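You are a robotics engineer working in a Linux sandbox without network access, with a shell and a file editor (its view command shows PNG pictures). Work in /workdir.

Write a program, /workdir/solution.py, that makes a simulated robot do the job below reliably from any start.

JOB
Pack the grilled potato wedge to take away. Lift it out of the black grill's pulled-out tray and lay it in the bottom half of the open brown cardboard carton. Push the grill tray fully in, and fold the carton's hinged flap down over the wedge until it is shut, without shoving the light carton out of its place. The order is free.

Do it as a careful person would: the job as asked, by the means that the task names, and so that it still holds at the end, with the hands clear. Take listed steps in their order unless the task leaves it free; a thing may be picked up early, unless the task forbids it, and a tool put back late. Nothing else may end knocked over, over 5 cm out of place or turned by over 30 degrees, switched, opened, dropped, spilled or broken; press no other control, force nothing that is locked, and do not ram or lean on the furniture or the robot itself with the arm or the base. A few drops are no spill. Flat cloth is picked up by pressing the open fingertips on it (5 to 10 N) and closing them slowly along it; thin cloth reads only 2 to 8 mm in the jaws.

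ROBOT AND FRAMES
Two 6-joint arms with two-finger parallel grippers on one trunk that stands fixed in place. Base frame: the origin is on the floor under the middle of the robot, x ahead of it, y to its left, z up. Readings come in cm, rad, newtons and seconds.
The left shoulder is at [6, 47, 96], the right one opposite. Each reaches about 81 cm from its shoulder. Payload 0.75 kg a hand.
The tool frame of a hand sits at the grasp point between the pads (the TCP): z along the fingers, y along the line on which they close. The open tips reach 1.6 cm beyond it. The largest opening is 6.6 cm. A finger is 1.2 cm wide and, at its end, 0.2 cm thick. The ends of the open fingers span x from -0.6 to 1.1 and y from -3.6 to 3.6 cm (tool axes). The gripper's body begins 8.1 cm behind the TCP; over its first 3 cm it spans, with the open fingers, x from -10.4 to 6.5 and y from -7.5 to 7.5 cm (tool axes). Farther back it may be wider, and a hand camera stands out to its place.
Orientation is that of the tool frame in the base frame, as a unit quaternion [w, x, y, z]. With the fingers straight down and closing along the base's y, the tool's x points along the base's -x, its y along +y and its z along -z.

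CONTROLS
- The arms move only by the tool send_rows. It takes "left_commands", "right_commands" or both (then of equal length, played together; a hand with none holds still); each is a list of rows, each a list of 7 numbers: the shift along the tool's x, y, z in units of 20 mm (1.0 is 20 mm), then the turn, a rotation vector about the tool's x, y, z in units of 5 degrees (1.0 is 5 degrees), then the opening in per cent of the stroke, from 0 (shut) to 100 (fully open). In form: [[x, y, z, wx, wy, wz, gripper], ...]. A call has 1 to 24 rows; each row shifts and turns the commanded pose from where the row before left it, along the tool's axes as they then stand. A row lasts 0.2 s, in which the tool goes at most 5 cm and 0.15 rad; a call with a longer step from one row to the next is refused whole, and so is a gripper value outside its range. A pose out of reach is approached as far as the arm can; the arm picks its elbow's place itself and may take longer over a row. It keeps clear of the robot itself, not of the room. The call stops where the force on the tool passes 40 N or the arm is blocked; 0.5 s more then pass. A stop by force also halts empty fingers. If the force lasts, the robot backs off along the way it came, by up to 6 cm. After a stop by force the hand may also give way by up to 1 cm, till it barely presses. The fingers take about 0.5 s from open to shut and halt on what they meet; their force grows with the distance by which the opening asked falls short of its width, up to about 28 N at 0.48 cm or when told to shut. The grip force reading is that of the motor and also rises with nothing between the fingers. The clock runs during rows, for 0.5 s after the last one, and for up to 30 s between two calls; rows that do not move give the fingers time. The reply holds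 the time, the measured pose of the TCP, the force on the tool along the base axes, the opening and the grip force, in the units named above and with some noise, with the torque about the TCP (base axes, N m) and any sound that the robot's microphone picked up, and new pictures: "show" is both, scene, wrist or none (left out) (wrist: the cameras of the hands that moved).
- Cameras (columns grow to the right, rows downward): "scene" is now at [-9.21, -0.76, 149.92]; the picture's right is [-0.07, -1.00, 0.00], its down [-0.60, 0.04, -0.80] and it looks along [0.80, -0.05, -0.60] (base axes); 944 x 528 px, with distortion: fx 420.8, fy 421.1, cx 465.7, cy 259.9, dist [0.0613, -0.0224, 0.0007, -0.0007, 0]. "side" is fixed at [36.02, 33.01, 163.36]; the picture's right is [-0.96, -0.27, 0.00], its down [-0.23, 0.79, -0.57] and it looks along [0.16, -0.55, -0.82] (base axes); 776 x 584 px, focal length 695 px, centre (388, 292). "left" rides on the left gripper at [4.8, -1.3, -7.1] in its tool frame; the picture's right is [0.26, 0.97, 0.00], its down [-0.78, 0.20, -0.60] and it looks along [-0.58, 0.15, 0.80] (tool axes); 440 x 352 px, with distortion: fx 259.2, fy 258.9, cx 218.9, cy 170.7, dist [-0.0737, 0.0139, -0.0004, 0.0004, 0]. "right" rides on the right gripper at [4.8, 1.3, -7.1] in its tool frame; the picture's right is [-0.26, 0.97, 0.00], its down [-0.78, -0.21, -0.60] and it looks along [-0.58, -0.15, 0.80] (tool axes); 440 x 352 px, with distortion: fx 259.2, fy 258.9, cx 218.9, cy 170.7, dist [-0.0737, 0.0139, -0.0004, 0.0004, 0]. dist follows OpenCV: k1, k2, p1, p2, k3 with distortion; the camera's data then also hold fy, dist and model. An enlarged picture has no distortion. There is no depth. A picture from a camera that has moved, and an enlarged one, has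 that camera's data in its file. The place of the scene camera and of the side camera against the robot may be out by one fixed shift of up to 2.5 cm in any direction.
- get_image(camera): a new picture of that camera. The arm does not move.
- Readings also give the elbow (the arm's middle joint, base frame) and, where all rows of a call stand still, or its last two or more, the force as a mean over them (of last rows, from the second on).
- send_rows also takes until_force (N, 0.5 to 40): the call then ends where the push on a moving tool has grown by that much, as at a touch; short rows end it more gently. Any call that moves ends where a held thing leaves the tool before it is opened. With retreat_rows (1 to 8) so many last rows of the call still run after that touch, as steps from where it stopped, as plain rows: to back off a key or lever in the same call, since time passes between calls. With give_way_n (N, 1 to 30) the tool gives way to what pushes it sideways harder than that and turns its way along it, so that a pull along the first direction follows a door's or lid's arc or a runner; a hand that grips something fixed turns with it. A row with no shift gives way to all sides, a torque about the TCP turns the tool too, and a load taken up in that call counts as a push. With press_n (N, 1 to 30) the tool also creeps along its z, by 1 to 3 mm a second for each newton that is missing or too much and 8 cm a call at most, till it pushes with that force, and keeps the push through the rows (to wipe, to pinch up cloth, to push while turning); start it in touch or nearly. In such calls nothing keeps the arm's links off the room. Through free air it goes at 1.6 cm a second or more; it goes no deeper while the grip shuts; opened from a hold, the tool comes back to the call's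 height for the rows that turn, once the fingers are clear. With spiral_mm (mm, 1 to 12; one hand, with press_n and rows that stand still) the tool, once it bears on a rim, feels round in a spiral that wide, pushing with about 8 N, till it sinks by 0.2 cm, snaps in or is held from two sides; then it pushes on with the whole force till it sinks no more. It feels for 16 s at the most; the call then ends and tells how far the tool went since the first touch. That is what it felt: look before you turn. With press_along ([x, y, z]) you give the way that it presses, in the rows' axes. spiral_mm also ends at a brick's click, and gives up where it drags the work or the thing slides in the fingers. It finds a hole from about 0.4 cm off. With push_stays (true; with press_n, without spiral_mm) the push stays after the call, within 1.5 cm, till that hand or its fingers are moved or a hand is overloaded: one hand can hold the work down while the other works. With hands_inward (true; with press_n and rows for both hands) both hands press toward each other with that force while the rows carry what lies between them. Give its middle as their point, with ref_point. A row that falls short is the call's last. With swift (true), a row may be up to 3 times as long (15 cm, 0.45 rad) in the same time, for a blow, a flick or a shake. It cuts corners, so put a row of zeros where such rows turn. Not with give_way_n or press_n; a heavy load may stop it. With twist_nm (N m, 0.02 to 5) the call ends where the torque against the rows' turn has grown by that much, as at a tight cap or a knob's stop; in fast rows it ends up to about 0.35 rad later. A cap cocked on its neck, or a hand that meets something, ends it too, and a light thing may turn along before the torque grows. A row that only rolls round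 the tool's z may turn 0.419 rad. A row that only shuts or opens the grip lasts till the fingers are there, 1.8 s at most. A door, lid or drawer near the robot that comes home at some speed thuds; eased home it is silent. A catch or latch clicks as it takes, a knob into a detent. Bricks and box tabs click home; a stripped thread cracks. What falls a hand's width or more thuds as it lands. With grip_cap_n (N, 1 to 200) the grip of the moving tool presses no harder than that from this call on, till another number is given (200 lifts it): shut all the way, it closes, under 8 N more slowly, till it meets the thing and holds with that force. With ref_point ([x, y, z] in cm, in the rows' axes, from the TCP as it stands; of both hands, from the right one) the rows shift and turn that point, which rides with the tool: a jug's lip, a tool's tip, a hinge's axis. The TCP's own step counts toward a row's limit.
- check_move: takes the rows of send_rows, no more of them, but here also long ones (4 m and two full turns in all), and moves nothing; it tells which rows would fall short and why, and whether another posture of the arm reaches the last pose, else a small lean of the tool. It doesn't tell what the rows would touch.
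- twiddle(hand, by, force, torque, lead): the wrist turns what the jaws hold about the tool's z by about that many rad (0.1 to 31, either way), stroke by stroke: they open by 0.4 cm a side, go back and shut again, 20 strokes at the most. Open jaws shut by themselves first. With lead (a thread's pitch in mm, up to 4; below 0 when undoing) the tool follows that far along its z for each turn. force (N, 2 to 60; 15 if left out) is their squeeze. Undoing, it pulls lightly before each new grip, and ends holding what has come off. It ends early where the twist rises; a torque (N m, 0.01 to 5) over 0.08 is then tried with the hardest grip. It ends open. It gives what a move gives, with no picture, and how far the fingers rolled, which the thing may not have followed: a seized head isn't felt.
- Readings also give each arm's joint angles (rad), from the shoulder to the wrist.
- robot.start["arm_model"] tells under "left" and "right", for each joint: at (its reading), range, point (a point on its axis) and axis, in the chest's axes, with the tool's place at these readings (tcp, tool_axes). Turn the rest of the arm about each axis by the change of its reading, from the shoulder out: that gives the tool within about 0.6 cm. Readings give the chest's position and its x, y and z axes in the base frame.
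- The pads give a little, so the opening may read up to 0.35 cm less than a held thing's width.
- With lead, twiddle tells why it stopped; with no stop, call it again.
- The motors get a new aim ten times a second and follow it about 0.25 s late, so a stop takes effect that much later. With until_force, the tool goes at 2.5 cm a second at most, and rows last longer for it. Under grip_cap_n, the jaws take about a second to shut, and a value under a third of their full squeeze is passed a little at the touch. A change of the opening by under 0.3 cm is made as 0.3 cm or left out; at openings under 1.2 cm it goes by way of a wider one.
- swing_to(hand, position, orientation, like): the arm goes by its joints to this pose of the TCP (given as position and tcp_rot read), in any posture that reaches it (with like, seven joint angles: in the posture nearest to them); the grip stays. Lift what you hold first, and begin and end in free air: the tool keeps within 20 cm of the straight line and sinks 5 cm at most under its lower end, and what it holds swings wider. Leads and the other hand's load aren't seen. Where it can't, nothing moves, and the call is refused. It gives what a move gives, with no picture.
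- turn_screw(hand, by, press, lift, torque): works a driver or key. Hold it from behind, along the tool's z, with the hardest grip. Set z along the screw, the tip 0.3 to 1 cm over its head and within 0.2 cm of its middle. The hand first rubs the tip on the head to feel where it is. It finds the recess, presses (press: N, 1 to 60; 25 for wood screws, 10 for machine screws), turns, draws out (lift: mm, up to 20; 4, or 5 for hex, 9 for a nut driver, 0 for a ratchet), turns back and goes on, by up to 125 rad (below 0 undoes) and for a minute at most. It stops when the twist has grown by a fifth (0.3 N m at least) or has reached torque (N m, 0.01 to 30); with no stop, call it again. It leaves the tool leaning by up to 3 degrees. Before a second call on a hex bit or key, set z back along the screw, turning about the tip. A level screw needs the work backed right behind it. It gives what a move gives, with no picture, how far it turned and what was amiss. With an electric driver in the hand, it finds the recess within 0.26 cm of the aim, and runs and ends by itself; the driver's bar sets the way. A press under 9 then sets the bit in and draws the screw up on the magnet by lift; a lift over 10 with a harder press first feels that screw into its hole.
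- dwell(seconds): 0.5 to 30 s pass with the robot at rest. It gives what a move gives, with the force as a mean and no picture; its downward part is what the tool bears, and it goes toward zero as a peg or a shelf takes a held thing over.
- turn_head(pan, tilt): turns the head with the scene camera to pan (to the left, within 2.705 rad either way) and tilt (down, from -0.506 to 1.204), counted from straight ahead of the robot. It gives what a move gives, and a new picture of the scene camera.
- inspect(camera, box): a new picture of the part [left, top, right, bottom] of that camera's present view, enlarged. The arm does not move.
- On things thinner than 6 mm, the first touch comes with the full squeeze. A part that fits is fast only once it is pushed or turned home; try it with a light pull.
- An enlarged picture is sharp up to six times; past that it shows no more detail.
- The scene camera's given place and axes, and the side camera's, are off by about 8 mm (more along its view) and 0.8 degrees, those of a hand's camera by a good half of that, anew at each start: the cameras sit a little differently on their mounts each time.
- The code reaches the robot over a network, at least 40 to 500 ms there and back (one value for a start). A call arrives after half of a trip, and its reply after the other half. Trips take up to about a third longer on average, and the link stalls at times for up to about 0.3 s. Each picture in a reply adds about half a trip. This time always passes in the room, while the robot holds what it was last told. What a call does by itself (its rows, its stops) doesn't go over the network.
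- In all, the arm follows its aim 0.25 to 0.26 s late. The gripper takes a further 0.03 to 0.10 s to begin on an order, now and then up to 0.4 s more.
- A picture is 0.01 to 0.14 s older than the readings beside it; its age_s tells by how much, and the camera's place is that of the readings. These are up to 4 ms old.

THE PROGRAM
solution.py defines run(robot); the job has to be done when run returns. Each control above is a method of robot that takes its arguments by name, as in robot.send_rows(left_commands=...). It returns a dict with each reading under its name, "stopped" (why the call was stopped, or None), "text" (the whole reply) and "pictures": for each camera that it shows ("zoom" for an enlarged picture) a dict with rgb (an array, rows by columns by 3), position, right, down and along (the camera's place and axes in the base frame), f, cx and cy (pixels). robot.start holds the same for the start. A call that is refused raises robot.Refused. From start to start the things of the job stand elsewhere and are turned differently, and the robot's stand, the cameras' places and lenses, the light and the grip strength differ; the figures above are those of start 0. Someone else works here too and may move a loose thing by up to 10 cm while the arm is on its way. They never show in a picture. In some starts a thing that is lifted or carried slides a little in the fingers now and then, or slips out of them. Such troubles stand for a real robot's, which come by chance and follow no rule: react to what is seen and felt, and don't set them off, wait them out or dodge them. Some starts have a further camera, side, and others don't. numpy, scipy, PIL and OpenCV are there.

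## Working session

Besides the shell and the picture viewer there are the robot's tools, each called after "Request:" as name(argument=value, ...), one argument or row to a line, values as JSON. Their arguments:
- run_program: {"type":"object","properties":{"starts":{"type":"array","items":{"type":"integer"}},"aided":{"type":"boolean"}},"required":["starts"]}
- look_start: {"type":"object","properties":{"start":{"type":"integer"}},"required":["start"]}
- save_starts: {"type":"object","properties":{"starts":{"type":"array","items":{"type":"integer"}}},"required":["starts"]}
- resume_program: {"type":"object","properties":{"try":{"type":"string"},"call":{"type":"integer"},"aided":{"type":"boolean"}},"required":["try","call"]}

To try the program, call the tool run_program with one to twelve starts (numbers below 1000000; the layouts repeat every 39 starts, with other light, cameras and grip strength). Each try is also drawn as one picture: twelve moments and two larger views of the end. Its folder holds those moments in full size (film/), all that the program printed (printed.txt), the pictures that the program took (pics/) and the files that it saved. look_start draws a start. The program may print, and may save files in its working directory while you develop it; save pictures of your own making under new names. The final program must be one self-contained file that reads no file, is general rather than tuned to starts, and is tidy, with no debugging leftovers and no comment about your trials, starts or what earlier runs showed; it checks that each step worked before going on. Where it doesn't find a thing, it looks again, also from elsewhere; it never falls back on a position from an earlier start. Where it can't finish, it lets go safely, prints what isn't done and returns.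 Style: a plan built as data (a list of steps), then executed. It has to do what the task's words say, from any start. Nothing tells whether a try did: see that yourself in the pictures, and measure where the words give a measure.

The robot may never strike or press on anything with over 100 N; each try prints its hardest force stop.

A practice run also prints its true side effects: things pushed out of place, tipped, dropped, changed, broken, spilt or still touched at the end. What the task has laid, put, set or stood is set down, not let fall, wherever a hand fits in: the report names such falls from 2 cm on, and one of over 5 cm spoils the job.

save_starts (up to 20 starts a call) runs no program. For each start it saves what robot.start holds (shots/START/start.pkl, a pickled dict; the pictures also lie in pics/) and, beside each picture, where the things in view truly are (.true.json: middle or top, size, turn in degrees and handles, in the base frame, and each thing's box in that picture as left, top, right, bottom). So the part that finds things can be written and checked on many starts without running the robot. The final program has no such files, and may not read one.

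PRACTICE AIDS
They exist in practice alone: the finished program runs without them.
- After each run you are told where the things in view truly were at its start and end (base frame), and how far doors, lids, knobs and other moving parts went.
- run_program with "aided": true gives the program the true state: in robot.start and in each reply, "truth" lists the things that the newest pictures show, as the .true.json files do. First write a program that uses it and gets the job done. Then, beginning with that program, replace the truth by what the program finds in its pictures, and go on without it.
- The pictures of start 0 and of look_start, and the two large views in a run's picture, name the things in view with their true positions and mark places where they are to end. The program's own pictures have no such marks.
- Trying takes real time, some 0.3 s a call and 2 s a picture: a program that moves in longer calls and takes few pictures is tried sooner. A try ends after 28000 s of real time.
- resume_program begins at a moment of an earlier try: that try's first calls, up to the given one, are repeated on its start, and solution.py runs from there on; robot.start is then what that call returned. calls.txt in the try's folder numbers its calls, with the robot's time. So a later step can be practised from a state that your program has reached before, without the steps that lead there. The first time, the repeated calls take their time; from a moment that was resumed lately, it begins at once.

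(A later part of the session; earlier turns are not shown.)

```bash
cd /workdir && cat src/d_plan.py src/e_job.py
```

```text
# --------------------------------------------------------------------------------- choosing poses

PITCHES = np.arange(-4, 6) * 0.15


@dataclass(frozen=True)
class Move:
    """A chosen hand pose with the way up from it; crowding is as Arm.crowding gives it."""
    pose: np.ndarray
    back: np.ndarray
    crowding: float
    cost: float

    def backed(self, arm, distance):
        limit = max(EASY_REACH + 1, length(arm.wrists(self.pose)))
        return arm.drawn_in(shifted(self.pose, self.back * distance), limit)


@dataclass(frozen=True)
class Hold:
    """The hand's lean against the level wedge, and how far from the wedge's middle it grips."""
    pitch: float
    roll: float
    shift: float = 0.0

    @property
    def load(self):
        """Points along the wedge, in the tool frame."""
        along = np.array([-np.cos(self.pitch), 0, np.sin(self.pitch)])
        up = np.array([-np.sin(self.pitch), 0, -np.cos(self.pitch)])
        return lower_corner(self.pitch) + 0.7 * up + (np.linspace(-2.8, 2.8, 5) - self.shift)[:, None] * along


def lower_corner(pitch):
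    """The part of the fingers' ends that is lowest at this pitch, in the tool frame."""
    return TIP + 0.6 * np.clip(np.asarray(pitch) / 0.15, -1, 1)[..., None] * X


def resting(poses, height, opening, load=()):
    """The poses, raised or lowered till the lowest part of the fingers or their load is at this height."""
    up = frames(poses)[..., 2, :]
    lowest = up @ TIP - 0.6 * np.abs(up[..., 0]) - (opening / 2 + 0.2) * np.abs(up[..., 1])
    if len(load):
        lowest = np.minimum(lowest, (up @ load.T).min(-1) - Wedge.HALF_HEIGHT)
    return shifted(poses, (height - lowest - poses[..., 2])[..., None] * Z)


def cheapest(arm, poses, backs, costs, opening, boxes, load=(), keep=200):
    """The best move and its index, once strain and crowding at each pose and above it are added to the costs."""
    costs, crowd = costs + arm.strain(poses), np.full(len(poses), np.inf)
    total = crowd.copy()
    live = np.flatnonzero(np.isfinite(costs))
    if len(live):
        crowd[live] = arm.crowding(poses[live], opening, boxes, load)
        live = live[np.argsort(costs[live] + 12 * crowd[live] ** 2)[:keep]]
        limit = np.maximum(EASY_REACH + 1, length(arm.wrists(poses[live])))
        for distance in (3, 6, 9, 13):
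            raised = arm.drawn_in(shifted(poses[live], backs[live] * distance), limit)
            crowd[live] = np.maximum(crowd[live], arm.crowding(raised, opening, boxes, load))
            costs[live] += np.minimum(arm.strain(raised), 10) / 4
        total[live] = costs[live] + 12 * crowd[live] ** 2
    best = total.argmin()
    return Move(poses[best], backs[best], crowd[best], total[best]), best


def plan_laying(arm, carton, boxes, hold, changes, yaw_now=None):
    """The best pose for setting the wedge down on the carton's floor; changes are those of pitch to try."""
    yaw, change, rocking, spot = choices(np.radians(np.arange(0, 360, 15)), changes, (-0.2, 0, 0.2), range(9))
    aside = np.where(spot > 0, 1.3, 0)[:, None] * heading(carton.yaw + spot * np.pi / 4)
    poses = poses_at(carton.base + aside, yaw, hold.pitch + change, hold.roll + rocking, hold.load.mean(0))
    poses = arm.unwound(resting(poses, carton.base[2] + Carton.THICKNESS, 2 * Wedge.HALF_WIDTH, hold.load))
    costs = 6 * np.abs(change) + 4 * np.abs(rocking) + 0.4 * (spot > 0)
    costs += 0 if yaw_now is None else 0.4 * np.abs(poses[:, 3] - yaw_now)
    return cheapest(arm, poses, np.tile(Z, (len(poses), 1)), costs, RELEASE_OPENING, boxes, hold.load, keep=80)[0]


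def best_pinch(arm, wedge, carton, boxes, costs, side, skew, pitch, roll, shift, aside):
    """The cheapest of many ways to stand the open fingers round the wedge, and its hold.

    The grip turns the wedge into line with the fingers, which must not swing it against the carton.
    """
    yaw = wedge.yaw + np.pi * (side < 0)
    spot = wedge.foot + shift[:, None] * heading(yaw) + aside[:, None] * heading(yaw + np.pi / 2)
    poses = poses_at(spot, yaw + skew, pitch, -side * roll, lower_corner(pitch))
    poses = arm.unwound(resting(poses, wedge.foot[2], PINCH_OPENING))
    gripped = spot + (np.linspace(-0.5, 0.5, 5)[:, None] * Wedge.LENGTH - shift)[..., None] * heading(yaw + skew)
    costs = costs + 4 * np.maximum(2.2 - carton.gap(gripped).min(0), 0) ** 2 + 0.2 * np.abs(arm.angles(poses)[:, 5])
    backs = heading(yaw + skew) * -np.sin(pitch)[:, None] + np.cos(pitch)[:, None] * Z
    if carton.gap(wedge.foot) < 4:
        backs = -frames(poses)[..., 2]
    move, best = cheapest(arm, poses, backs, costs, PINCH_OPENING, boxes)
    return move, Hold(pitch[best], -side[best] * roll[best], shift[best])


def plan_grasp(arm, wedge, carton, boxes, roll, later):
    """A pinch that will carry the wedge; later gives the further cost of each side and pitch.

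    One side of the wedge slopes, so the hand rolls to bring the finger on the skin side lower.
    """
    ways = choices((1, -1), (-0.4, -0.2, 0, 0.2, 0.4), PITCHES, [roll], (-1.3, -0.7, 0, 0.7, 1.3), [0])
    side, skew, pitch, _, shift, _ = ways
    costs = 6 * np.abs(skew) + 2.5 * pitch ** 2 + 1.5 * shift ** 2 + [later.get(key, 0) for key in zip(side, pitch)]
    return best_pinch(arm, wedge, carton, boxes, costs, *ways)


def plan_catch(arm, wedge, carton, boxes):
    """A pinch that is good enough to slide the wedge along on what it lies on."""
    ways = choices((1, -1), np.arange(-2, 3) * 0.4, np.arange(-3, 5) * 0.22, (-0.35, -0.15, 0, 0.18, 0.35),
                   np.arange(-3, 4) * 0.75, (-0.45, 0, 0.45))
    _, skew, pitch, roll, shift, aside = ways
    costs = 3 * skew ** 2 + pitch ** 2 + 3 * np.abs(roll - 0.18) + 0.4 * shift ** 2 + 2 * np.abs(aside)
    return best_pinch(arm, wedge, carton, boxes, costs, *ways)


def plan_slide(arm, wedge, hold, grill, boxes):
    """The level shift of the hand that takes a caught wedge to where the fingers have most room."""
    distance, angle = choices((3, 5, 7, 9), np.arange(16) * np.pi / 8)
    shifts = distance[:, None] * heading(angle)
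    on_the_way = np.max([arm.crowding(shifted(arm.pose, share * shifts), arm.width, boxes, hold.load)
                         for share in (1.5 / distance[:, None], 0.5, 0.75, 1)], axis=0)
    count, there = np.ones(len(shifts)), []
    for side in (1, -1):
        poses = poses_at(wedge.foot + shifts, (wedge.yaw + np.pi * (side < 0)) * count, 0.1 * count,
                         -side * 0.2 * count, TIP)
        there.append(arm.crowding(arm.drawn_in(arm.unwound(poses)), PINCH_OPENING + 2, boxes, wider=2))
    costs = (12 * on_the_way ** 2 + 3 * np.min(there, axis=0) + 0.1 * distance
             + np.minimum(arm.strain(shifted(arm.pose, shifts)), 20)
             + np.maximum(-Grill.TABLE_EDGE - grill.local(wedge.foot + shifts)[:, 0], 0))
    return shifts[costs.argmin()]


def eased(corners, step):
    """A path past the corners, with rounded turns, that starts and ends slowly."""
    path = np.concatenate([corners[:1] * 2] + [between(a, b, step, 0.12) for a, b in zip(corners, corners[1:])]
                          + [corners[-1:] * 2])
    return (path[:-2] + path[1:-1] + path[2:])[1:] / 3


def plan_carry(arm, end, load, carton, grill, boxes):
    """A level path to over the end pose, as low as will clear the rims, so that a slip does no harm."""
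    start, table = arm.pose, carton.base[2]
    boxes = boxes + carton.bottom_boxes(margin=1.1) + carton.flap_boxes()
    limit = max(EASY_REACH + 1, length(arm.wrists(np.array([start, end]))).max())
    detours = [[]] + [[np.r_[carton.base + radius * heading(angle), start[3:] + share * (end - start)[3:]]]
                      for radius, angle, share in choices((12, 17), np.arange(12) * np.pi / 6, (0.2, 0.6, 1)).T]
    best = (np.inf, None)
    for height in (4.7, 7, 11, 15, 19, 23):
        for detour in detours:
            path = np.r_[[start], eased([start, *detour, end], 2.6)]
            path = arm.drawn_in(resting(path, table + height, 2 * Wedge.HALF_WIDTH, load), limit)
            over_edge = (grill.local(path[:, :3])[:, 0] < -Grill.TABLE_EDGE).sum()
            cost = 0.35 * height + 0.12 * len(path) + over_edge + 2 * np.isinf(arm.strain(path)).sum()
            if cost < best[0]:
                ends = np.r_[between(start, path[0], 2), between(path[-1], end, 2)]
                cost += 20 * max(arm.crowding(path, arm.width, boxes, load).max(),
                                 arm.crowding(ends, arm.width, boxes, load).max() - 0.3) ** 2
                best = min(best, (cost, path), key=lambda route: route[0])
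    return best[1]


def plan_push(arm, grill, boxes):
    """Poses of the shut fingers just before the tray's front and just short of where it is in."""
    options = []
    for left, first, last in choices((0, -6, 6), (-0.15, 0, 0.15, 0.3), (0.3, 0.45, 0.6)).T:
        tips = np.array([grill.at(-Grill.TRAY_LIP - back, left, 1.3) for back in (max(grill.out, 0) + 3.4, 3)])
        start, end = arm.unwound(poses_at(tips, np.full(2, grill.yaw), np.array([first, last]), np.zeros(2), TIP))
        path = np.r_[between(shifted(start, 8 * Z), start, 2), between(start, shifted(end, 2.5 * grill.axes[:, 0]), 2)]
        cost = 12 * arm.crowding(path, 0, boxes).max() ** 2 + arm.strain(path).max()
        options.append((cost + 0.05 * abs(left) + last - first, len(options), start, end))
    cost, _, start, end = min(options)
    if cost > 15:
        raise Setback("there is no room for the hand before the tray")
    return start, end


def on_flap(arm, carton, turns, aside, gap=0.0):
    """Poses that lay the shut fingers against the flap's top; turns are the last three numbers of each pose."""
    axes, top = carton.flap_axes, carton.flap_boxes()[0]
    outward = np.interp(carton.flap, (1.0, 1.9), (10.6, 10.0))
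    poses = np.c_[carton.hinge + (aside[:, None] * Y + [outward, 0, Carton.FLAP_DEPTH]) @ axes.T, turns]
    tools = np.swapaxes(frames(poses), 1, 2)
    poses[:, :3] -= TIP @ tools
    fingers = np.r_[FINGER, FINGER * [1, -1, 1, 1]]
    for _ in range(4):
        depth = (fingers[:, 3] - top.distance(poses[:, None, :3] + fingers[:, :3] @ tools)).max(1)
        poses = shifted(poses, np.maximum(depth, 0)[:, None] * axes[:, 2])
    return arm.unwound(shifted(poses, gap * axes[:, 2]))


def plan_folding(arm, carton, boxes, final):
    """The cost of this arm's best stroke that folds the flap to the final angle, and its poses from behind the flap."""
    spin, toward, along, aside = choices(np.arange(12) * np.pi / 6, np.arange(-3, 4) * 0.2, np.arange(-5, 6) * 0.25,
                                         (-3.3, 0, 3.3))
    lean = toward[:, None] * heading(carton.yaw) + along[:, None] * heading(carton.yaw + np.pi / 2)
    turns = np.c_[carton.yaw + spin, lean[:, :2]]
    glancing = np.maximum(carton.flap - 1.4 - toward - 0.4 * np.abs(along), 0)
    costs = 20 * glancing ** 2 + toward ** 2 + 1.5 * along ** 2 + 0.2 * np.abs(aside)
    stages = ([(carton.flap, 2.5, 0)] + [(flap, 0, 0) for flap in np.linspace(final, carton.flap, 6)]
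              + [(carton.flap, 2.5, 4), (carton.flap, 2.5, 8)])
    crowd, strain = np.zeros((2, len(costs)))
    for count, (flap, gap, lift) in enumerate(stages):
        live = np.argsort(costs + strain + 12 * crowd ** 2)[:400 if count else None]
        costs[np.setdiff1d(np.arange(len(costs)), live)] = np.inf
        stage = replace(carton, flap=flap)
        poses = on_flap(arm, stage, turns[live], aside[live], gap)
        poses = arm.drawn_in(shifted(poses, lift * Z), FULL_REACH - 1) if lift else poses
        strain[live] = np.maximum(strain[live], arm.strain(poses) + 0.1 * np.abs(arm.angles(poses)[:, 5]))
        flap_boxes = [replace(box, margin=1.5, touch=0 if lift else 2) for box in stage.flap_boxes()]
        crowd[live] = np.maximum(crowd[live], arm.crowding(poses, 0, boxes + stage.bottom_boxes() + flap_boxes))
    costs += strain + 12 * crowd ** 2
    best = [costs.argmin()]
    flaps = np.linspace(carton.flap, final, int(abs(carton.flap - final) / 0.06) + 2)
    arc = [(carton.flap, gap) for gap in (2.5, 1.8, 1.2, 0.6)] + [(flap, 0) for flap in flaps]
    return costs.min(), np.concatenate([on_flap(arm, replace(carton, flap=flap), turns[best], aside[best], gap)
                                        for flap, gap in arc])


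def plan_view(arm, target, distance, boxes, screens=()):
    """A pose from which the hand's camera sees the target clear of the fingers and of the screens."""
    swing, pitch = choices(np.linspace(-1, 1, 9), np.linspace(-0.6, 0.6, 9))
    camera, sight = np.array([4.8, -1.3 * arm.sign, -7.1]), distance * np.array([-0.36, 0.12 * arm.sign, 0.925])
    poses = arm.unwound(poses_at(target, bearing(target - arm.shoulder) + swing, pitch, 0 * pitch, camera + sight))
    costs = (np.abs(swing) + 2 * np.abs(pitch) + 3 * arm.strain(poses)
             + 30 * arm.crowding(poses, STROKE, boxes, wider=2.5) ** 2)
    rays = target - np.linspace(0.05, 0.8, 25)[:, None, None] * (frames(poses) @ sight)
    costs += 3 * (2 - np.min([np.full(len(poses), 2), *(box.distance(rays).min(0) for box in screens)], axis=0))
    if np.isinf(costs.min()):
        raise Setback(f"the {arm.side} hand cannot get a view of the place")
    return poses[costs.argmin()]


# ------------------------------------------------------------------------- what the robot knows

WORKTOP_AIM = np.array([42.0, -12.0, 80.0])
HEAD_SWEEP = ((0, 0), (0.35, -0.1), (-0.35, -0.1), (0, -0.3))
BENCH_FRONT, BENCH_TOP = 17.5, -12.7
FLAP_OPEN, FLAP_AJAR = np.radians([85, 110, 135]), np.radians([0, 25, 55])


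class Job:
    """The robot, and the things as they were last seen."""

    def __init__(self, robot):
        self.robot = robot
        self.arms = [Arm(robot, "right"), Arm(robot, "left")]
        self.scene = Picture(robot.start["pictures"]["scene"])
        self.carton = self.grill = self.table = self.wedge = None
        self.carrier, self.hold, self.taken_at = self.arms[0], None, None
        self.pinches = self.slides = self.misses = 0
        self.mirages = []
        self.laid = self.packed = self.tray_home = self.flap_home = False

    @property
    def top(self):
        """A height for the TCP that clears everything on the worktop."""
        return self.table + 27

    def fixtures(self):
        bench = self.arms[0].shoulder * [0, 0, 1] + self.arms[0].offset * [1, 1, 0]
        return [Box.spanning(self.table * Z, np.eye(3), (0, -100, -10), (100, 100, 0), 1.5, touch=1.0),
                Box.spanning(bench, np.eye(3), (-40, -62, BENCH_TOP - 5), (BENCH_FRONT, 62, BENCH_TOP), 2.0),
                *self.grill.body_boxes()]

    def obstacles(self):
        return self.fixtures() + self.grill.tray_boxes() + self.carton.boxes()

    def travel(self, arm, pose):
        """Takes one empty hand to a pose, with the other out of its way."""
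        for other in self.arms:
            if other is not arm:
                self.park(other)
        arm.travel(pose, self.obstacles(), self.top)

    def carry(self, pose):
        """Takes the held wedge, low and smoothly, to over a pose."""
        arm, boxes = self.carrier, self.fixtures() + self.grill.tray_boxes()
        path = plan_carry(arm, pose, self.hold.load, self.carton, self.grill, boxes)
        arm.follow(eased([arm.pose, path[0]], 1.5))
        arm.follow(path[1:])

    def set_down(self, pose):
        """Lowers the held wedge till it rests, near this pose, and lets go of it."""
        arm, above = self.carrier, shifted(pose, 1.2 * Z)
        arm.follow(eased([arm.pose, above], 1.5))
        arm.settle(above, 0.5)
        if arm.feel(above, -Z, 0.3, 3) is None:
            raise Setback("the wedge did not come to rest")
        arm.grip(RELEASE_OPENING)
        arm.glide(shifted(arm.pose, 2 * Z))

    def park(self, arm):
        """Takes a hand out of the way: with the wedge, to over where that was taken from."""
        if arm.holding:
            self.carry(self.taken_at)
        elif self.grill is None and not arm.parked:
            arm.follow(between(arm.pose, arm.rest_pose, 3))
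        elif not arm.parked:
            arm.travel(arm.rest_pose, self.obstacles(), self.top)

    def back_off(self, arm, distance=8):
        """Takes a hand up and away from what it was working at, by the way with most room."""
        ways = [Z + share * away for share in (0, 0.5, 1.5) for away in (-arm.frame[:, 2], -self.grill.axes[:, 0])]
        ends = [arm.drawn_in(shifted(arm.pose, way * distance / length(way)), FULL_REACH - 1) for way in ways]
        paths = [between(arm.pose, end, 1.5) for end in ends]
        arm.follow(min(paths, key=lambda path: (arm.crowding(path, arm.width, self.obstacles()) ** 2).sum()))

    def seen(self, data):
        picture = Picture(data)
        for arm in self.arms:
            picture.hide(arm.shadows(1.5 if arm.aligned else 4))
        return picture

    def aim_head(self, pan, tilt):
        sight = WORKTOP_AIM - self.scene.origin
        reply = self.robot.turn_head(pan=float(bearing(sight) + pan),
                                     tilt=float(min(np.arctan2(-sight[2], length(sight[:2])) + tilt, 1.2)))
        self.scene = self.seen(reply["pictures"]["scene"])

    def look(self, centre, half_width):
        """An enlarged picture of the scene camera round a point."""
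        size = np.array(self.scene.hidden.shape[::-1])
        half = size * min(half_width * self.scene.scale(centre) / size[0], 0.5)
        middle = np.clip(self.scene.project(centre), half, size - half)
        box = [int(edge) for edge in (*(middle - half), *(middle + half))]
        return self.seen(self.robot.inspect(camera="scene", box=box)["pictures"]["zoom"])

    def carton_stays(self):
        """Looks whether the carton still stands as last seen, and keeps what it sees if so."""
        picture = self.look(self.carton.middle, 30)
        fit = fit_carton(picture, self.carton, np.zeros(8), [1, 1, 0.1, 0.1, 0.2] + [1e-4] * 3, picture.origin)
        stays = fit.overlap > 0.8 and fit.carton.differs(self.carton) < 1.2
        if stays and fit.good:
            self.carton = fit.carton
        return stays

    def find_carton(self):
        """Finds the carton anew. At first it is open, and its foot gives the height of the worktop."""
        first = self.grill is None
        table, spread = (WORKTOP_AIM[2], 3) if first else (self.table, 0.1)
        for sweep in HEAD_SWEEP:
            self.aim_head(*sweep)
            for pixels in map(pixels_of, patches(self.scene.tan > TAN)[:3]):
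                middle = self.scene.cast(pixels.mean(0), table + 5)
                if len(pixels) < 50 * self.scene.scale(middle) ** 2 or length(middle - WORKTOP_AIM) > 55:
                    continue
                picture = self.look(middle, 30)
                fit = max((search_carton(picture, middle - 5 * Z, flaps, spread)
                           for flaps in ([FLAP_OPEN] if first else [FLAP_OPEN, FLAP_AJAR])), key=lambda fit: fit.merit)
                if fit.good:
                    self.carton, self.table = fit.carton, fit.carton.base[2] if first else table
                    return
            for arm in self.arms:
                self.park(arm)
        raise Setback("the carton is not to be seen")

    def update_carton(self):
        """Returns whether the carton has moved, having found it again if so."""
        moved = not self.carton_stays()
        if moved:
            self.find_carton()
        return moved

    def find_grill(self):
        for sweep in HEAD_SWEEP:
            self.aim_head(*sweep)
            rough, _ = locate_grill(self.scene, self.table)
            picture = self.look(rough.at(0, 0, 4), 42)
            grill, quality = locate_grill(picture, self.table, rough)
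            out, clearness = tray_travel(picture, grill)
            if quality > 0.45 and clearness > 0.08:
                self.grill = replace(grill, out=out)
                return
        raise Setback("the grill and its tray are not to be seen")

    def wedge_in(self, picture, passed_over=()):
        """The loose wedge in a picture, if there is one apart from the places to pass over."""
        return next((wedge for wedge in loose_wedges(picture, self.carton, self.grill)
                     if all(length(wedge.foot - place) > 2.5 for place in passed_over)), None)

    def seen_again(self, picture):
        """The wedge as a closer picture shows it. If it isn't there, far views of that place are no longer trusted."""
        for wedge in loose_wedges(picture, self.carton, self.grill):
            if length(wedge.foot - self.wedge.foot) < 4:
                return wedge
        self.mirages.append(self.wedge.foot)
        raise Setback("the wedge is no longer where it was seen")

    def look_from_above(self, arm, place, distance):
        self.travel(arm, plan_view(arm, place, distance, self.obstacles(), self.carton.boxes()))
        if arm.opening != STROKE:
            arm.grip(STROKE)
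        return arm.look()

    def look_in_carton(self):
        """Looks whether the wedge lies in the carton; a fainter mark will do once it was felt to rest there."""
        self.update_carton()
        for distance in (24, 29):
            mark = floor_mark(self.look_from_above(self.carrier, self.carton.base, distance), self.carton)
            self.packed = mark > (0.018 if self.laid else 0.032)
            if self.packed:
                break
        return self.packed

    def find_wedge(self):
        """Looks from where the cameras are, then from above; None if the wedge has got into the carton."""
        places = [self.grill.at(-9, left, Grill.TRAY_FLOOR) for left in (0, 22, -10, 45)]
        pictures = [self.carrier.look()] + [self.look(place, 36) for place in places[:2]]
        sightings = filter(None, [self.wedge_in(picture, self.mirages) for picture in pictures])
        wedge = max(sightings, key=lambda wedge: min(wedge.seen, 5.5), default=None)
        if self.pinches and not (wedge and self.grill.in_tray(wedge.foot)) and self.look_in_carton():
            return None
        if wedge:
            return wedge
        round_carton = self.carton.base + 9 * heading(self.carton.yaw + np.arange(4) * np.pi / 2)
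        for place in [self.wedge.foot] * bool(self.wedge) + places + list(round_carton):
            arm = min(self.arms, key=lambda arm: length(arm.shoulder - place) + 20 * (not arm.aligned))
            self.align(arm)
            wedge = (self.wedge_in(self.look_from_above(arm, place, 30))
                     or self.wedge_in(self.look(place, 36), self.mirages))
            if wedge:
                return wedge
        raise Setback("the wedge is not to be seen")

    def align(self, arm):
        """Learns where the hand truly is and how it is turned, from its view of the carton."""
        for distance in (33, 38, 29, 35):
            if arm.aligned:
                return
            arm.grip(STROKE)
            self.travel(arm, plan_view(arm, self.carton.middle, distance, self.obstacles()))
            if self.update_carton():
                continue
            fit = sight_carton(arm.look(), self.carton, arm.place, 1.5 if self.arms[0].aligned else 2.5)
            error = self.carton.base - fit.carton.base
            if fit.good and length(arm.offset + error) < 6.5 and length(fit.twist) < 0.25:
                arm.calibrate(arm.place + error, turn(fit.twist) @ arm.frame)
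                for other in self.arms:
                    other.offset = other.offset if other.aligned else arm.offset
        if not arm.aligned:
            raise Setback(f"the {arm.side} hand's camera does not show the carton where the scene camera does")
```

```bash
cd /workdir && cat src/c_arm.py; cat dev/build.py; cat dev/x1.py
```

```text
# ---------------------------------------------------------------------------------------- the arms

UPPER_ARM, FOREARM, HAND = 30.59, 30.0, 19.97
SHOULDER = np.array([6.0, 47.0, 0.0])
STROKE, PINCH_OPENING, RELEASE_OPENING = 6.6, 2.7, 3.2
GRIP_FORCE, SHUT_FORCE = 4.0, 10.0
TIP = np.array([0.3, 0.0, 1.6])
EASY_REACH, FULL_REACH = 56.5, 59.3

# Spheres that fill a finger (x, y beyond the pad, z, radius) and the rest of the hand.
FINGER = np.array([[0.0, 0.15, 1.3, 0.3], [0.6, 0.15, 1.3, 0.3], [-0.2, 0.45, 0.4, 0.5], [0.7, 0.45, 0.4, 0.5],
                   [-0.4, 0.7, -0.6, 0.7], [0.8, 0.7, -0.6, 0.7], [-0.6, 0.95, -1.8, 0.95], [0.9, 0.95, -1.8, 0.95],
                   [-1.0, 1.2, -3.2, 1.2], [1.1, 1.2, -3.2, 1.2], [-1.5, 1.4, -4.7, 1.5], [1.5, 1.4, -4.7, 1.5],
                   [0.0, 1.2, -6.4, 1.9]])
BODY = np.array([[x, y, -8.5, 1.8] for x in (-1.3, 1.3) for y in (-6.1, -3.1, 0, 3.1, 6.1)]
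                + [[3.2, 0, -10, 2], [-5.5, 0, -11.2, 2.4], [-9.2, -0.8, -11.2, 2.9], [-9.2, 0.8, -11.2, 2.9],
                   [-1.4, 0, -11.8, 3], [0, 0, -14.5, 3.2], [0, 0, -17.3, 3.4], [0, 0, -20, 3.9]])
HAND_CAMERA = np.array([5.1, -1.3, -8.2, 1.7])


def joint_angles(wrist, frame):
    """Waist, shoulder, elbow, forearm roll, wrist pitch and wrist spin; wrist counts from the shoulder."""
    span = np.clip(length(wrist), 5, UPPER_ARM + FOREARM - 0.01)
    waist = bearing(wrist)
    shoulder = (np.arccos(wrist[..., 2] / length(wrist))
                - np.arccos((UPPER_ARM ** 2 + span ** 2 - FOREARM ** 2) / (2 * UPPER_ARM * span)))
    elbow = np.arccos((span ** 2 - UPPER_ARM ** 2 - FOREARM ** 2) / (2 * UPPER_ARM * FOREARM))
    hand = about(Y, -shoulder - elbow) @ about(Z, -waist) @ frame
    return np.stack([waist, shoulder, elbow, np.arctan2(hand[..., 1, 2], hand[..., 0, 2]),
                     np.arccos(np.clip(hand[..., 2, 2], -1, 1)), np.arctan2(hand[..., 2, 1], -hand[..., 2, 0])], -1)


def linkage(angles):
    """Elbow, wrist and TCP, counted from the shoulder, and the tool's axes."""
    upper = about(Z, angles[..., 0]) @ about(Y, angles[..., 1])
    fore = upper @ about(Y, angles[..., 2])
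    frame = fore @ about(Z, angles[..., 3]) @ about(Y, angles[..., 4]) @ about(Z, angles[..., 5])
    elbow = UPPER_ARM * upper[..., 2]
    wrist = elbow + FOREARM * fore[..., 2]
    return elbow, wrist, wrist + HAND * frame[..., 2], frame


def friction_lead(angles, way):
    """How far each joint's aim must run ahead, given the way that it last moved."""
    lead = way * np.array([0.003, 0.007, 0.009, 0.003, 0.004, 0.003])
    if way[1] < 0:
        lead[1] = -0.0008 * max(length(linkage(angles)[1][:2]) - 11, 5)
    return lead


class Arm:
    """One arm, moved in world poses.

    It learns the shift from its readings to the world (offset), the errors in its joints' zeros (bias)
    and how far its camera sits from the stated place (mount).
    """

    def __init__(self, robot, side):
        self.robot, self.side = robot, side
        self.sign = 1 if side == "left" else -1
        self.anchor = np.array(robot.start["chest position"], float) + SHOULDER * [1, self.sign, 1]
        self.offset, self.bias, self.mount = np.zeros(3), np.zeros(6), np.zeros(3)
        self.aligned = False
        self.note(robot.start)
        self.opening, self.grip_cap = STROKE, 200
        self.reset_aim()

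    def note(self, reply):
        w, x, y, z = reply[f"{self.side}_tcp_rot"]
        self.read_place = np.array(reply[f"{self.side}_position"], float)
        self.read_frame = Rotation.from_quat([x, y, z, w]).as_matrix()
        self.read_angles = joint_angles(self.read_place - HAND * self.read_frame[:, 2] - self.anchor, self.read_frame)
        self.width = reply[f"{self.side}_width"]

    def reset_aim(self):
        self.aim = (self.read_place, self.read_frame)
        self.goal, self.way, self.trim = self.read_angles, np.zeros(6), np.zeros(6)

    @property
    def shoulder(self):
        return self.anchor + self.offset

    @property
    def place(self):
        return self.shoulder + linkage(self.read_angles + self.bias)[2]

    @property
    def frame(self):
        return linkage(self.read_angles + self.bias)[3]

    @property
    def tip(self):
        return self.place + self.frame @ TIP

    @property
    def pose(self):
        return self.unwound(pose_of(self.place, self.frame))

    @property
    def rest_pose(self):
        return np.r_[self.shoulder + [29, 2 * self.sign - 5, 20], 0, 0.9, 0]

    @property
    def parked(self):
        return length(self.place - self.rest_pose[:3]) < 3

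    @property
    def holding(self):
        return self.grip_cap == GRIP_FORCE and 0.5 < self.width < 2.8

    def calibrate(self, place, frame):
        """Explains where the hand was seen to be, with errors that are small at the fingertips in usual postures."""
        usual = joint_angles(choices(np.linspace(27, 54, 4), [0], [9]).T, FINGERS_DOWN)

        def misfit(errors):
            bias, offset = errors[:6], errors[6:]
            _, _, reach, axes = linkage(self.read_angles + bias)
            return np.r_[(self.anchor + offset + reach - place) / 0.25,
                         Rotation.from_matrix(axes @ frame.T).as_rotvec() / 0.008,
                         (linkage(usual + bias)[2] - linkage(usual)[2]).ravel() / 1.4, bias / 0.045, offset / 1.7]

        self.bias, self.offset = np.split(least_squares(misfit, np.zeros(9)).x, [6])
        self.aligned = True

    def wrists(self, poses):
        return poses[..., :3] - HAND * frames(poses)[..., 2] - self.shoulder

    def angles(self, poses):
        """The joint angles for the poses, as the motors will read them."""
        return joint_angles(self.wrists(poses), frames(poses)) - self.bias

    def unwound(self, poses):
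        """The same poses, with the yaw that the wrist reaches without passing its end stop."""
        poses, angles = np.array(poses, float), self.angles(poses)
        centre = angles[..., 0] - wrap(angles[..., 5])
        poses[..., 3] = centre + wrap(poses[..., 3] - centre)
        return poses

    def drawn_in(self, poses, limit=EASY_REACH + 1):
        """The poses, moved level toward the shoulder where the wrist would lie beyond the limit."""
        wrist = self.wrists(poses)
        out = length(wrist[..., :2])
        excess = np.maximum(out - np.sqrt(np.maximum(limit ** 2 - wrist[..., 2] ** 2, 1)), 0)
        return shifted(poses, -excess[..., None] * heading(bearing(wrist)))

    def strain(self, poses):
        """A cost for postures near the arm's limits; infinite beyond them."""
        _, _, elbow, roll, pitch, spin = np.moveaxis(np.abs(self.angles(poses)), -1, 0)
        span = (UPPER_ARM + FOREARM) * np.cos(elbow / 2)
        nearness = np.stack([(span - EASY_REACH) / (FULL_REACH - EASY_REACH), (20 - span) / 6, (roll - 1.3) / 0.9,
                             (pitch - 1.95) / 0.18, (0.5 - pitch) / 0.3, (spin - 2.6) / 0.3], -1)
        return np.where(nearness.max(-1) > 1, np.inf, 2 * (np.maximum(nearness, 0) ** 2).sum(-1))

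    def spheres(self, poses, opening):
        """Centres and radii of the spheres that fill the fingers, the hand and the forearm at each pose."""
        fingers = np.r_[FINGER + [0, opening / 2, 0, 0], (FINGER + [0, opening / 2, 0, 0]) * [1, -1, 1, 1]]
        hand = np.r_[fingers, BODY, [HAND_CAMERA * [1, self.sign, 1, 1]]]
        centres = poses[:, None, :3] + hand[:, :3] @ np.swapaxes(frames(poses), 1, 2)
        elbow, wrist, _, _ = linkage(self.angles(poses) + self.bias)
        forearm = self.shoulder + wrist[:, None] + np.linspace(0.13, 0.65, 5)[:, None] * (elbow - wrist)[:, None]
        return np.concatenate([centres, forearm], 1), np.r_[hand[:, 3], [3.6] * 5]

    def crowding(self, poses, opening, boxes, load=(), wider=1.0):
        """For each pose: 0 where every box has its margin, 1 where something touches, more where it cuts in."""
        centres, radii = self.spheres(poses, opening)
        bulk = np.where(np.arange(len(radii)) < 2 * len(FINGER), radii, np.inf)
        if len(load):
            carried = poses[:, None, :3] + load @ np.swapaxes(frames(poses), 1, 2)
            centres = np.concatenate([centres, carried], 1)
            radii, bulk = (np.r_[values, [Wedge.HALF_HEIGHT] * len(load)] for values in (radii, bulk))
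        worst = np.zeros(len(poses))
        for box in boxes:
            gaps = (box.distance(centres) - radii)[:, bulk > box.touch]
            worst = np.maximum(worst, 1 - gaps.min(1) / (box.margin * wider))
        return worst

    def shadows(self, margin):
        """Convex shapes round the whole arm as it stands, for telling what it hides in a picture."""
        centres, radii = self.spheres(self.pose[None], self.width)
        elbow, wrist, _, _ = linkage(self.read_angles + self.bias)
        ball = choices(*[(-1, 0, 1)] * 3).T
        ball = ball[length(ball) > 0]
        ball /= length(ball)[:, None]
        links = [self.shoulder + np.r_[a + ball * (4.5 + margin), b + ball * (4.5 + margin)]
                 for a, b in ((0 * elbow, elbow), (elbow, wrist))]
        return [centre + ball * (radius + margin) for centre, radius in zip(centres[0], radii)] + links

    def send(self, rows, show="none"):
        reply = self.robot.send_rows(**{f"{self.side}_commands": rows}, show=show, grip_cap_n=self.grip_cap)
        self.note(reply)
        if reply["stopped"] or "out of reach" in reply["text"]:
            self.reset_aim()
            raise Setback(f"the {self.side} arm was stopped: {reply['stopped'] or 'out of reach'}")
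        return reply

    def rest(self, count, show="none"):
        return self.send([[0.0] * 6 + [100 * self.opening / STROKE]] * count, show)

    def rows_to(self, angles):
        """The rows that take the aim to these joint angles, allowing for friction."""
        moving = np.abs(angles - self.goal) > 3e-4
        self.way = np.where(moving, np.sign(angles - self.goal), self.way)
        self.goal = angles
        _, _, place, frame = linkage(angles + friction_lead(angles, self.way) + self.trim)
        return self.rows_for(place + self.anchor, frame)

    def rows_for(self, place, frame):
        shift, swing = place - self.aim[0], Rotation.from_matrix(self.aim[1].T @ frame).as_rotvec()
        count = int(max(length(shift) / 4.5, length(swing) / 0.14)) + 1
        rows = [[*((self.aim[1] @ turn(swing * k / count)).T @ shift / count / 2),
                 *(np.degrees(swing) / count / 5), 100 * self.opening / STROKE] for k in range(count)]
        self.aim = (place, frame)
        return np.array(rows).tolist()

    def relax(self):
        """Takes the aim back to where the hand is, so that it touches without pressing."""
        rows = self.rows_for(self.read_place, self.read_frame)
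        self.reset_aim()
        self.send(rows)

    def follow(self, poses, learn=True):
        """Moves through the poses, a row each. In free air, what is left over trims later aims."""
        if np.isinf(self.strain(poses[-1:])).any() and length(self.wrists(poses[-1])) > FULL_REACH + 0.8:
            raise Setback(f"a pose lies beyond the {self.side} arm's reach")
        self.goal = self.read_angles if learn else self.goal
        rows = [row for angles in self.angles(poses) for row in self.rows_to(angles)]
        for first in range(0, len(rows), 24):
            self.send(rows[first:first + 24])
        if learn:
            self.trim = np.clip(self.trim + 0.7 * wrap(self.goal - self.read_angles), -0.03, 0.03)

    def glide(self, pose, step=1.0, stride=2.5):
        """A straight, careful move in short calls that ends close to the pose."""
        for stop in between(self.pose, self.unwound(pose), stride, 0.3):
            self.follow(between(self.pose, stop, step))
        self.settle(pose)

    def settle(self, pose, within=0.25):
        for _ in range(3):
            if length(self.place - pose[:3]) > within:
                self.follow(pose[None])

    def feel(self, pose, direction, free, limit, step=0.2):
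        """Creeps on from a pose until something halts the hand; returns how far it got, or None.

        Within the free distance only a firm halt counts.
        """
        start, reached = (self.place - pose[:3]) @ direction, 0.0
        for ahead in np.arange(1, round(limit / step) + 3) * step:
            self.follow(shifted(pose, direction * (start + ahead))[None], learn=False)
            before, reached = reached, (self.place - pose[:3]) @ direction - start
            if reached - before < 0.4 * step and ahead - reached > (0.6 * step if start + reached > free else 0.8):
                self.relax()
                return start + reached
        return None

    def grip(self, opening, cap=200):
        self.opening, self.grip_cap = opening, cap
        self.rest(6 if cap == GRIP_FORCE else 2)

    def view(self):
        """A picture of the hand's camera, which is given in the tool frame."""
        picture = Picture(self.rest(1, show="wrist")["pictures"][self.side])
        picture.origin = (picture.origin - self.read_place) @ self.read_frame + self.mount
        picture.axes = self.read_frame.T @ picture.axes
        return picture

    def look(self):
        """A picture of the hand's camera, which is placed in the world."""
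        picture = self.view()
        picture.origin = self.place + self.frame @ picture.origin
        picture.axes = self.frame @ picture.axes
        picture.hide(self.shadows(0.4)[:2 * len(FINGER)])
        return picture

    def travel(self, pose, boxes, top):
        """Goes up, across and down to a pose, no higher than it takes to keep clear."""
        start, end = self.pose, self.unwound(pose)
        limit = max(EASY_REACH + 1, length(self.wrists(np.array([start, end]))).max())
        routes = []
        for height in np.r_[np.arange(min(start[2], end[2]), top, 1.5), top]:
            corners = [start] + [shifted(p, Z * max(height - p[2], 0)) for p in (start, end)] + [end]
            legs = [self.drawn_in(between(a, b, 2.0), limit) for a, b in zip(corners, corners[1:])
                    if length(a - b) > 0.01]
            path = np.concatenate(legs or [end[None]])
            crowd = self.crowding(path, max(self.opening, self.width), boxes, wider=1.7)
            awkward = np.isinf(self.strain(path)).sum()
            cost = 20 * crowd.max() ** 2 + (crowd ** 2).sum() + 0.1 * height + 0.5 * awkward
            routes.append((cost, len(routes), legs))
        for leg in min(routes)[2]:
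            for part in np.array_split(leg, len(leg) // 12 + 1):
                self.follow(part)
        self.settle(end)
import sys
parts=['a_base.py','b_vision.py','c_arm.py','d_plan.py','e_job.py']
src=''.join(open('/workdir/src/'+f).read() for f in parts)
import os
if os.path.exists('/workdir/src/f_run.py'):src+=open('/workdir/src/f_run.py').read()
open('/workdir/dev/prog.py','w').write(src)
if len(sys.argv)>1 and sys.argv[1]=='final':open('/workdir/solution.py','w').write(src)
elif len(sys.argv)>1:open('/workdir/solution.py','w').write(open('/workdir/dev/'+sys.argv[1]).read())
import sys;sys.path.insert(0,'/workdir/dev')
from spy import *
NEG=False
def run(robot):
    def wrap(f):
        def g(job):
            log('==',f.__name__);r=f(job)
            if f.__name__=='survey' and NEG:prog.floor_mark(job.look_from_above(job.carrier,job.carton.base,24),job.carton)
            log('   ',f.__name__,r,'carton',short(job.carton),'grill',short(job.grill));return r
        return g
    for k,s in enumerate(prog.PLAN):
        prog.PLAN[k]=dataclasses.replace(s,act=wrap(s.act),check=wrap(s.check))
        if s is prog.SEARCH:prog.SEARCH=prog.PLAN[k]
    wf=prog.floor_mark
    def wof(p,c):
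        pickle.dump((p,c,TRUTH.get('potato wedge'),TRUTH.get('floor')),open(f'floor_{CALLS[0]:03d}.pkl','wb'));return wf(p,c)
    prog.floor_mark=wof
    prog.print=lambda *a:(log('PRINT',*a),print(*[str(x)[:110].replace('the ','') for x in a]))
    try:prog.run(Spy(robot))
    except Exception:log(traceback.format_exc());print('failed',traceback.format_exc()[-400:])
```

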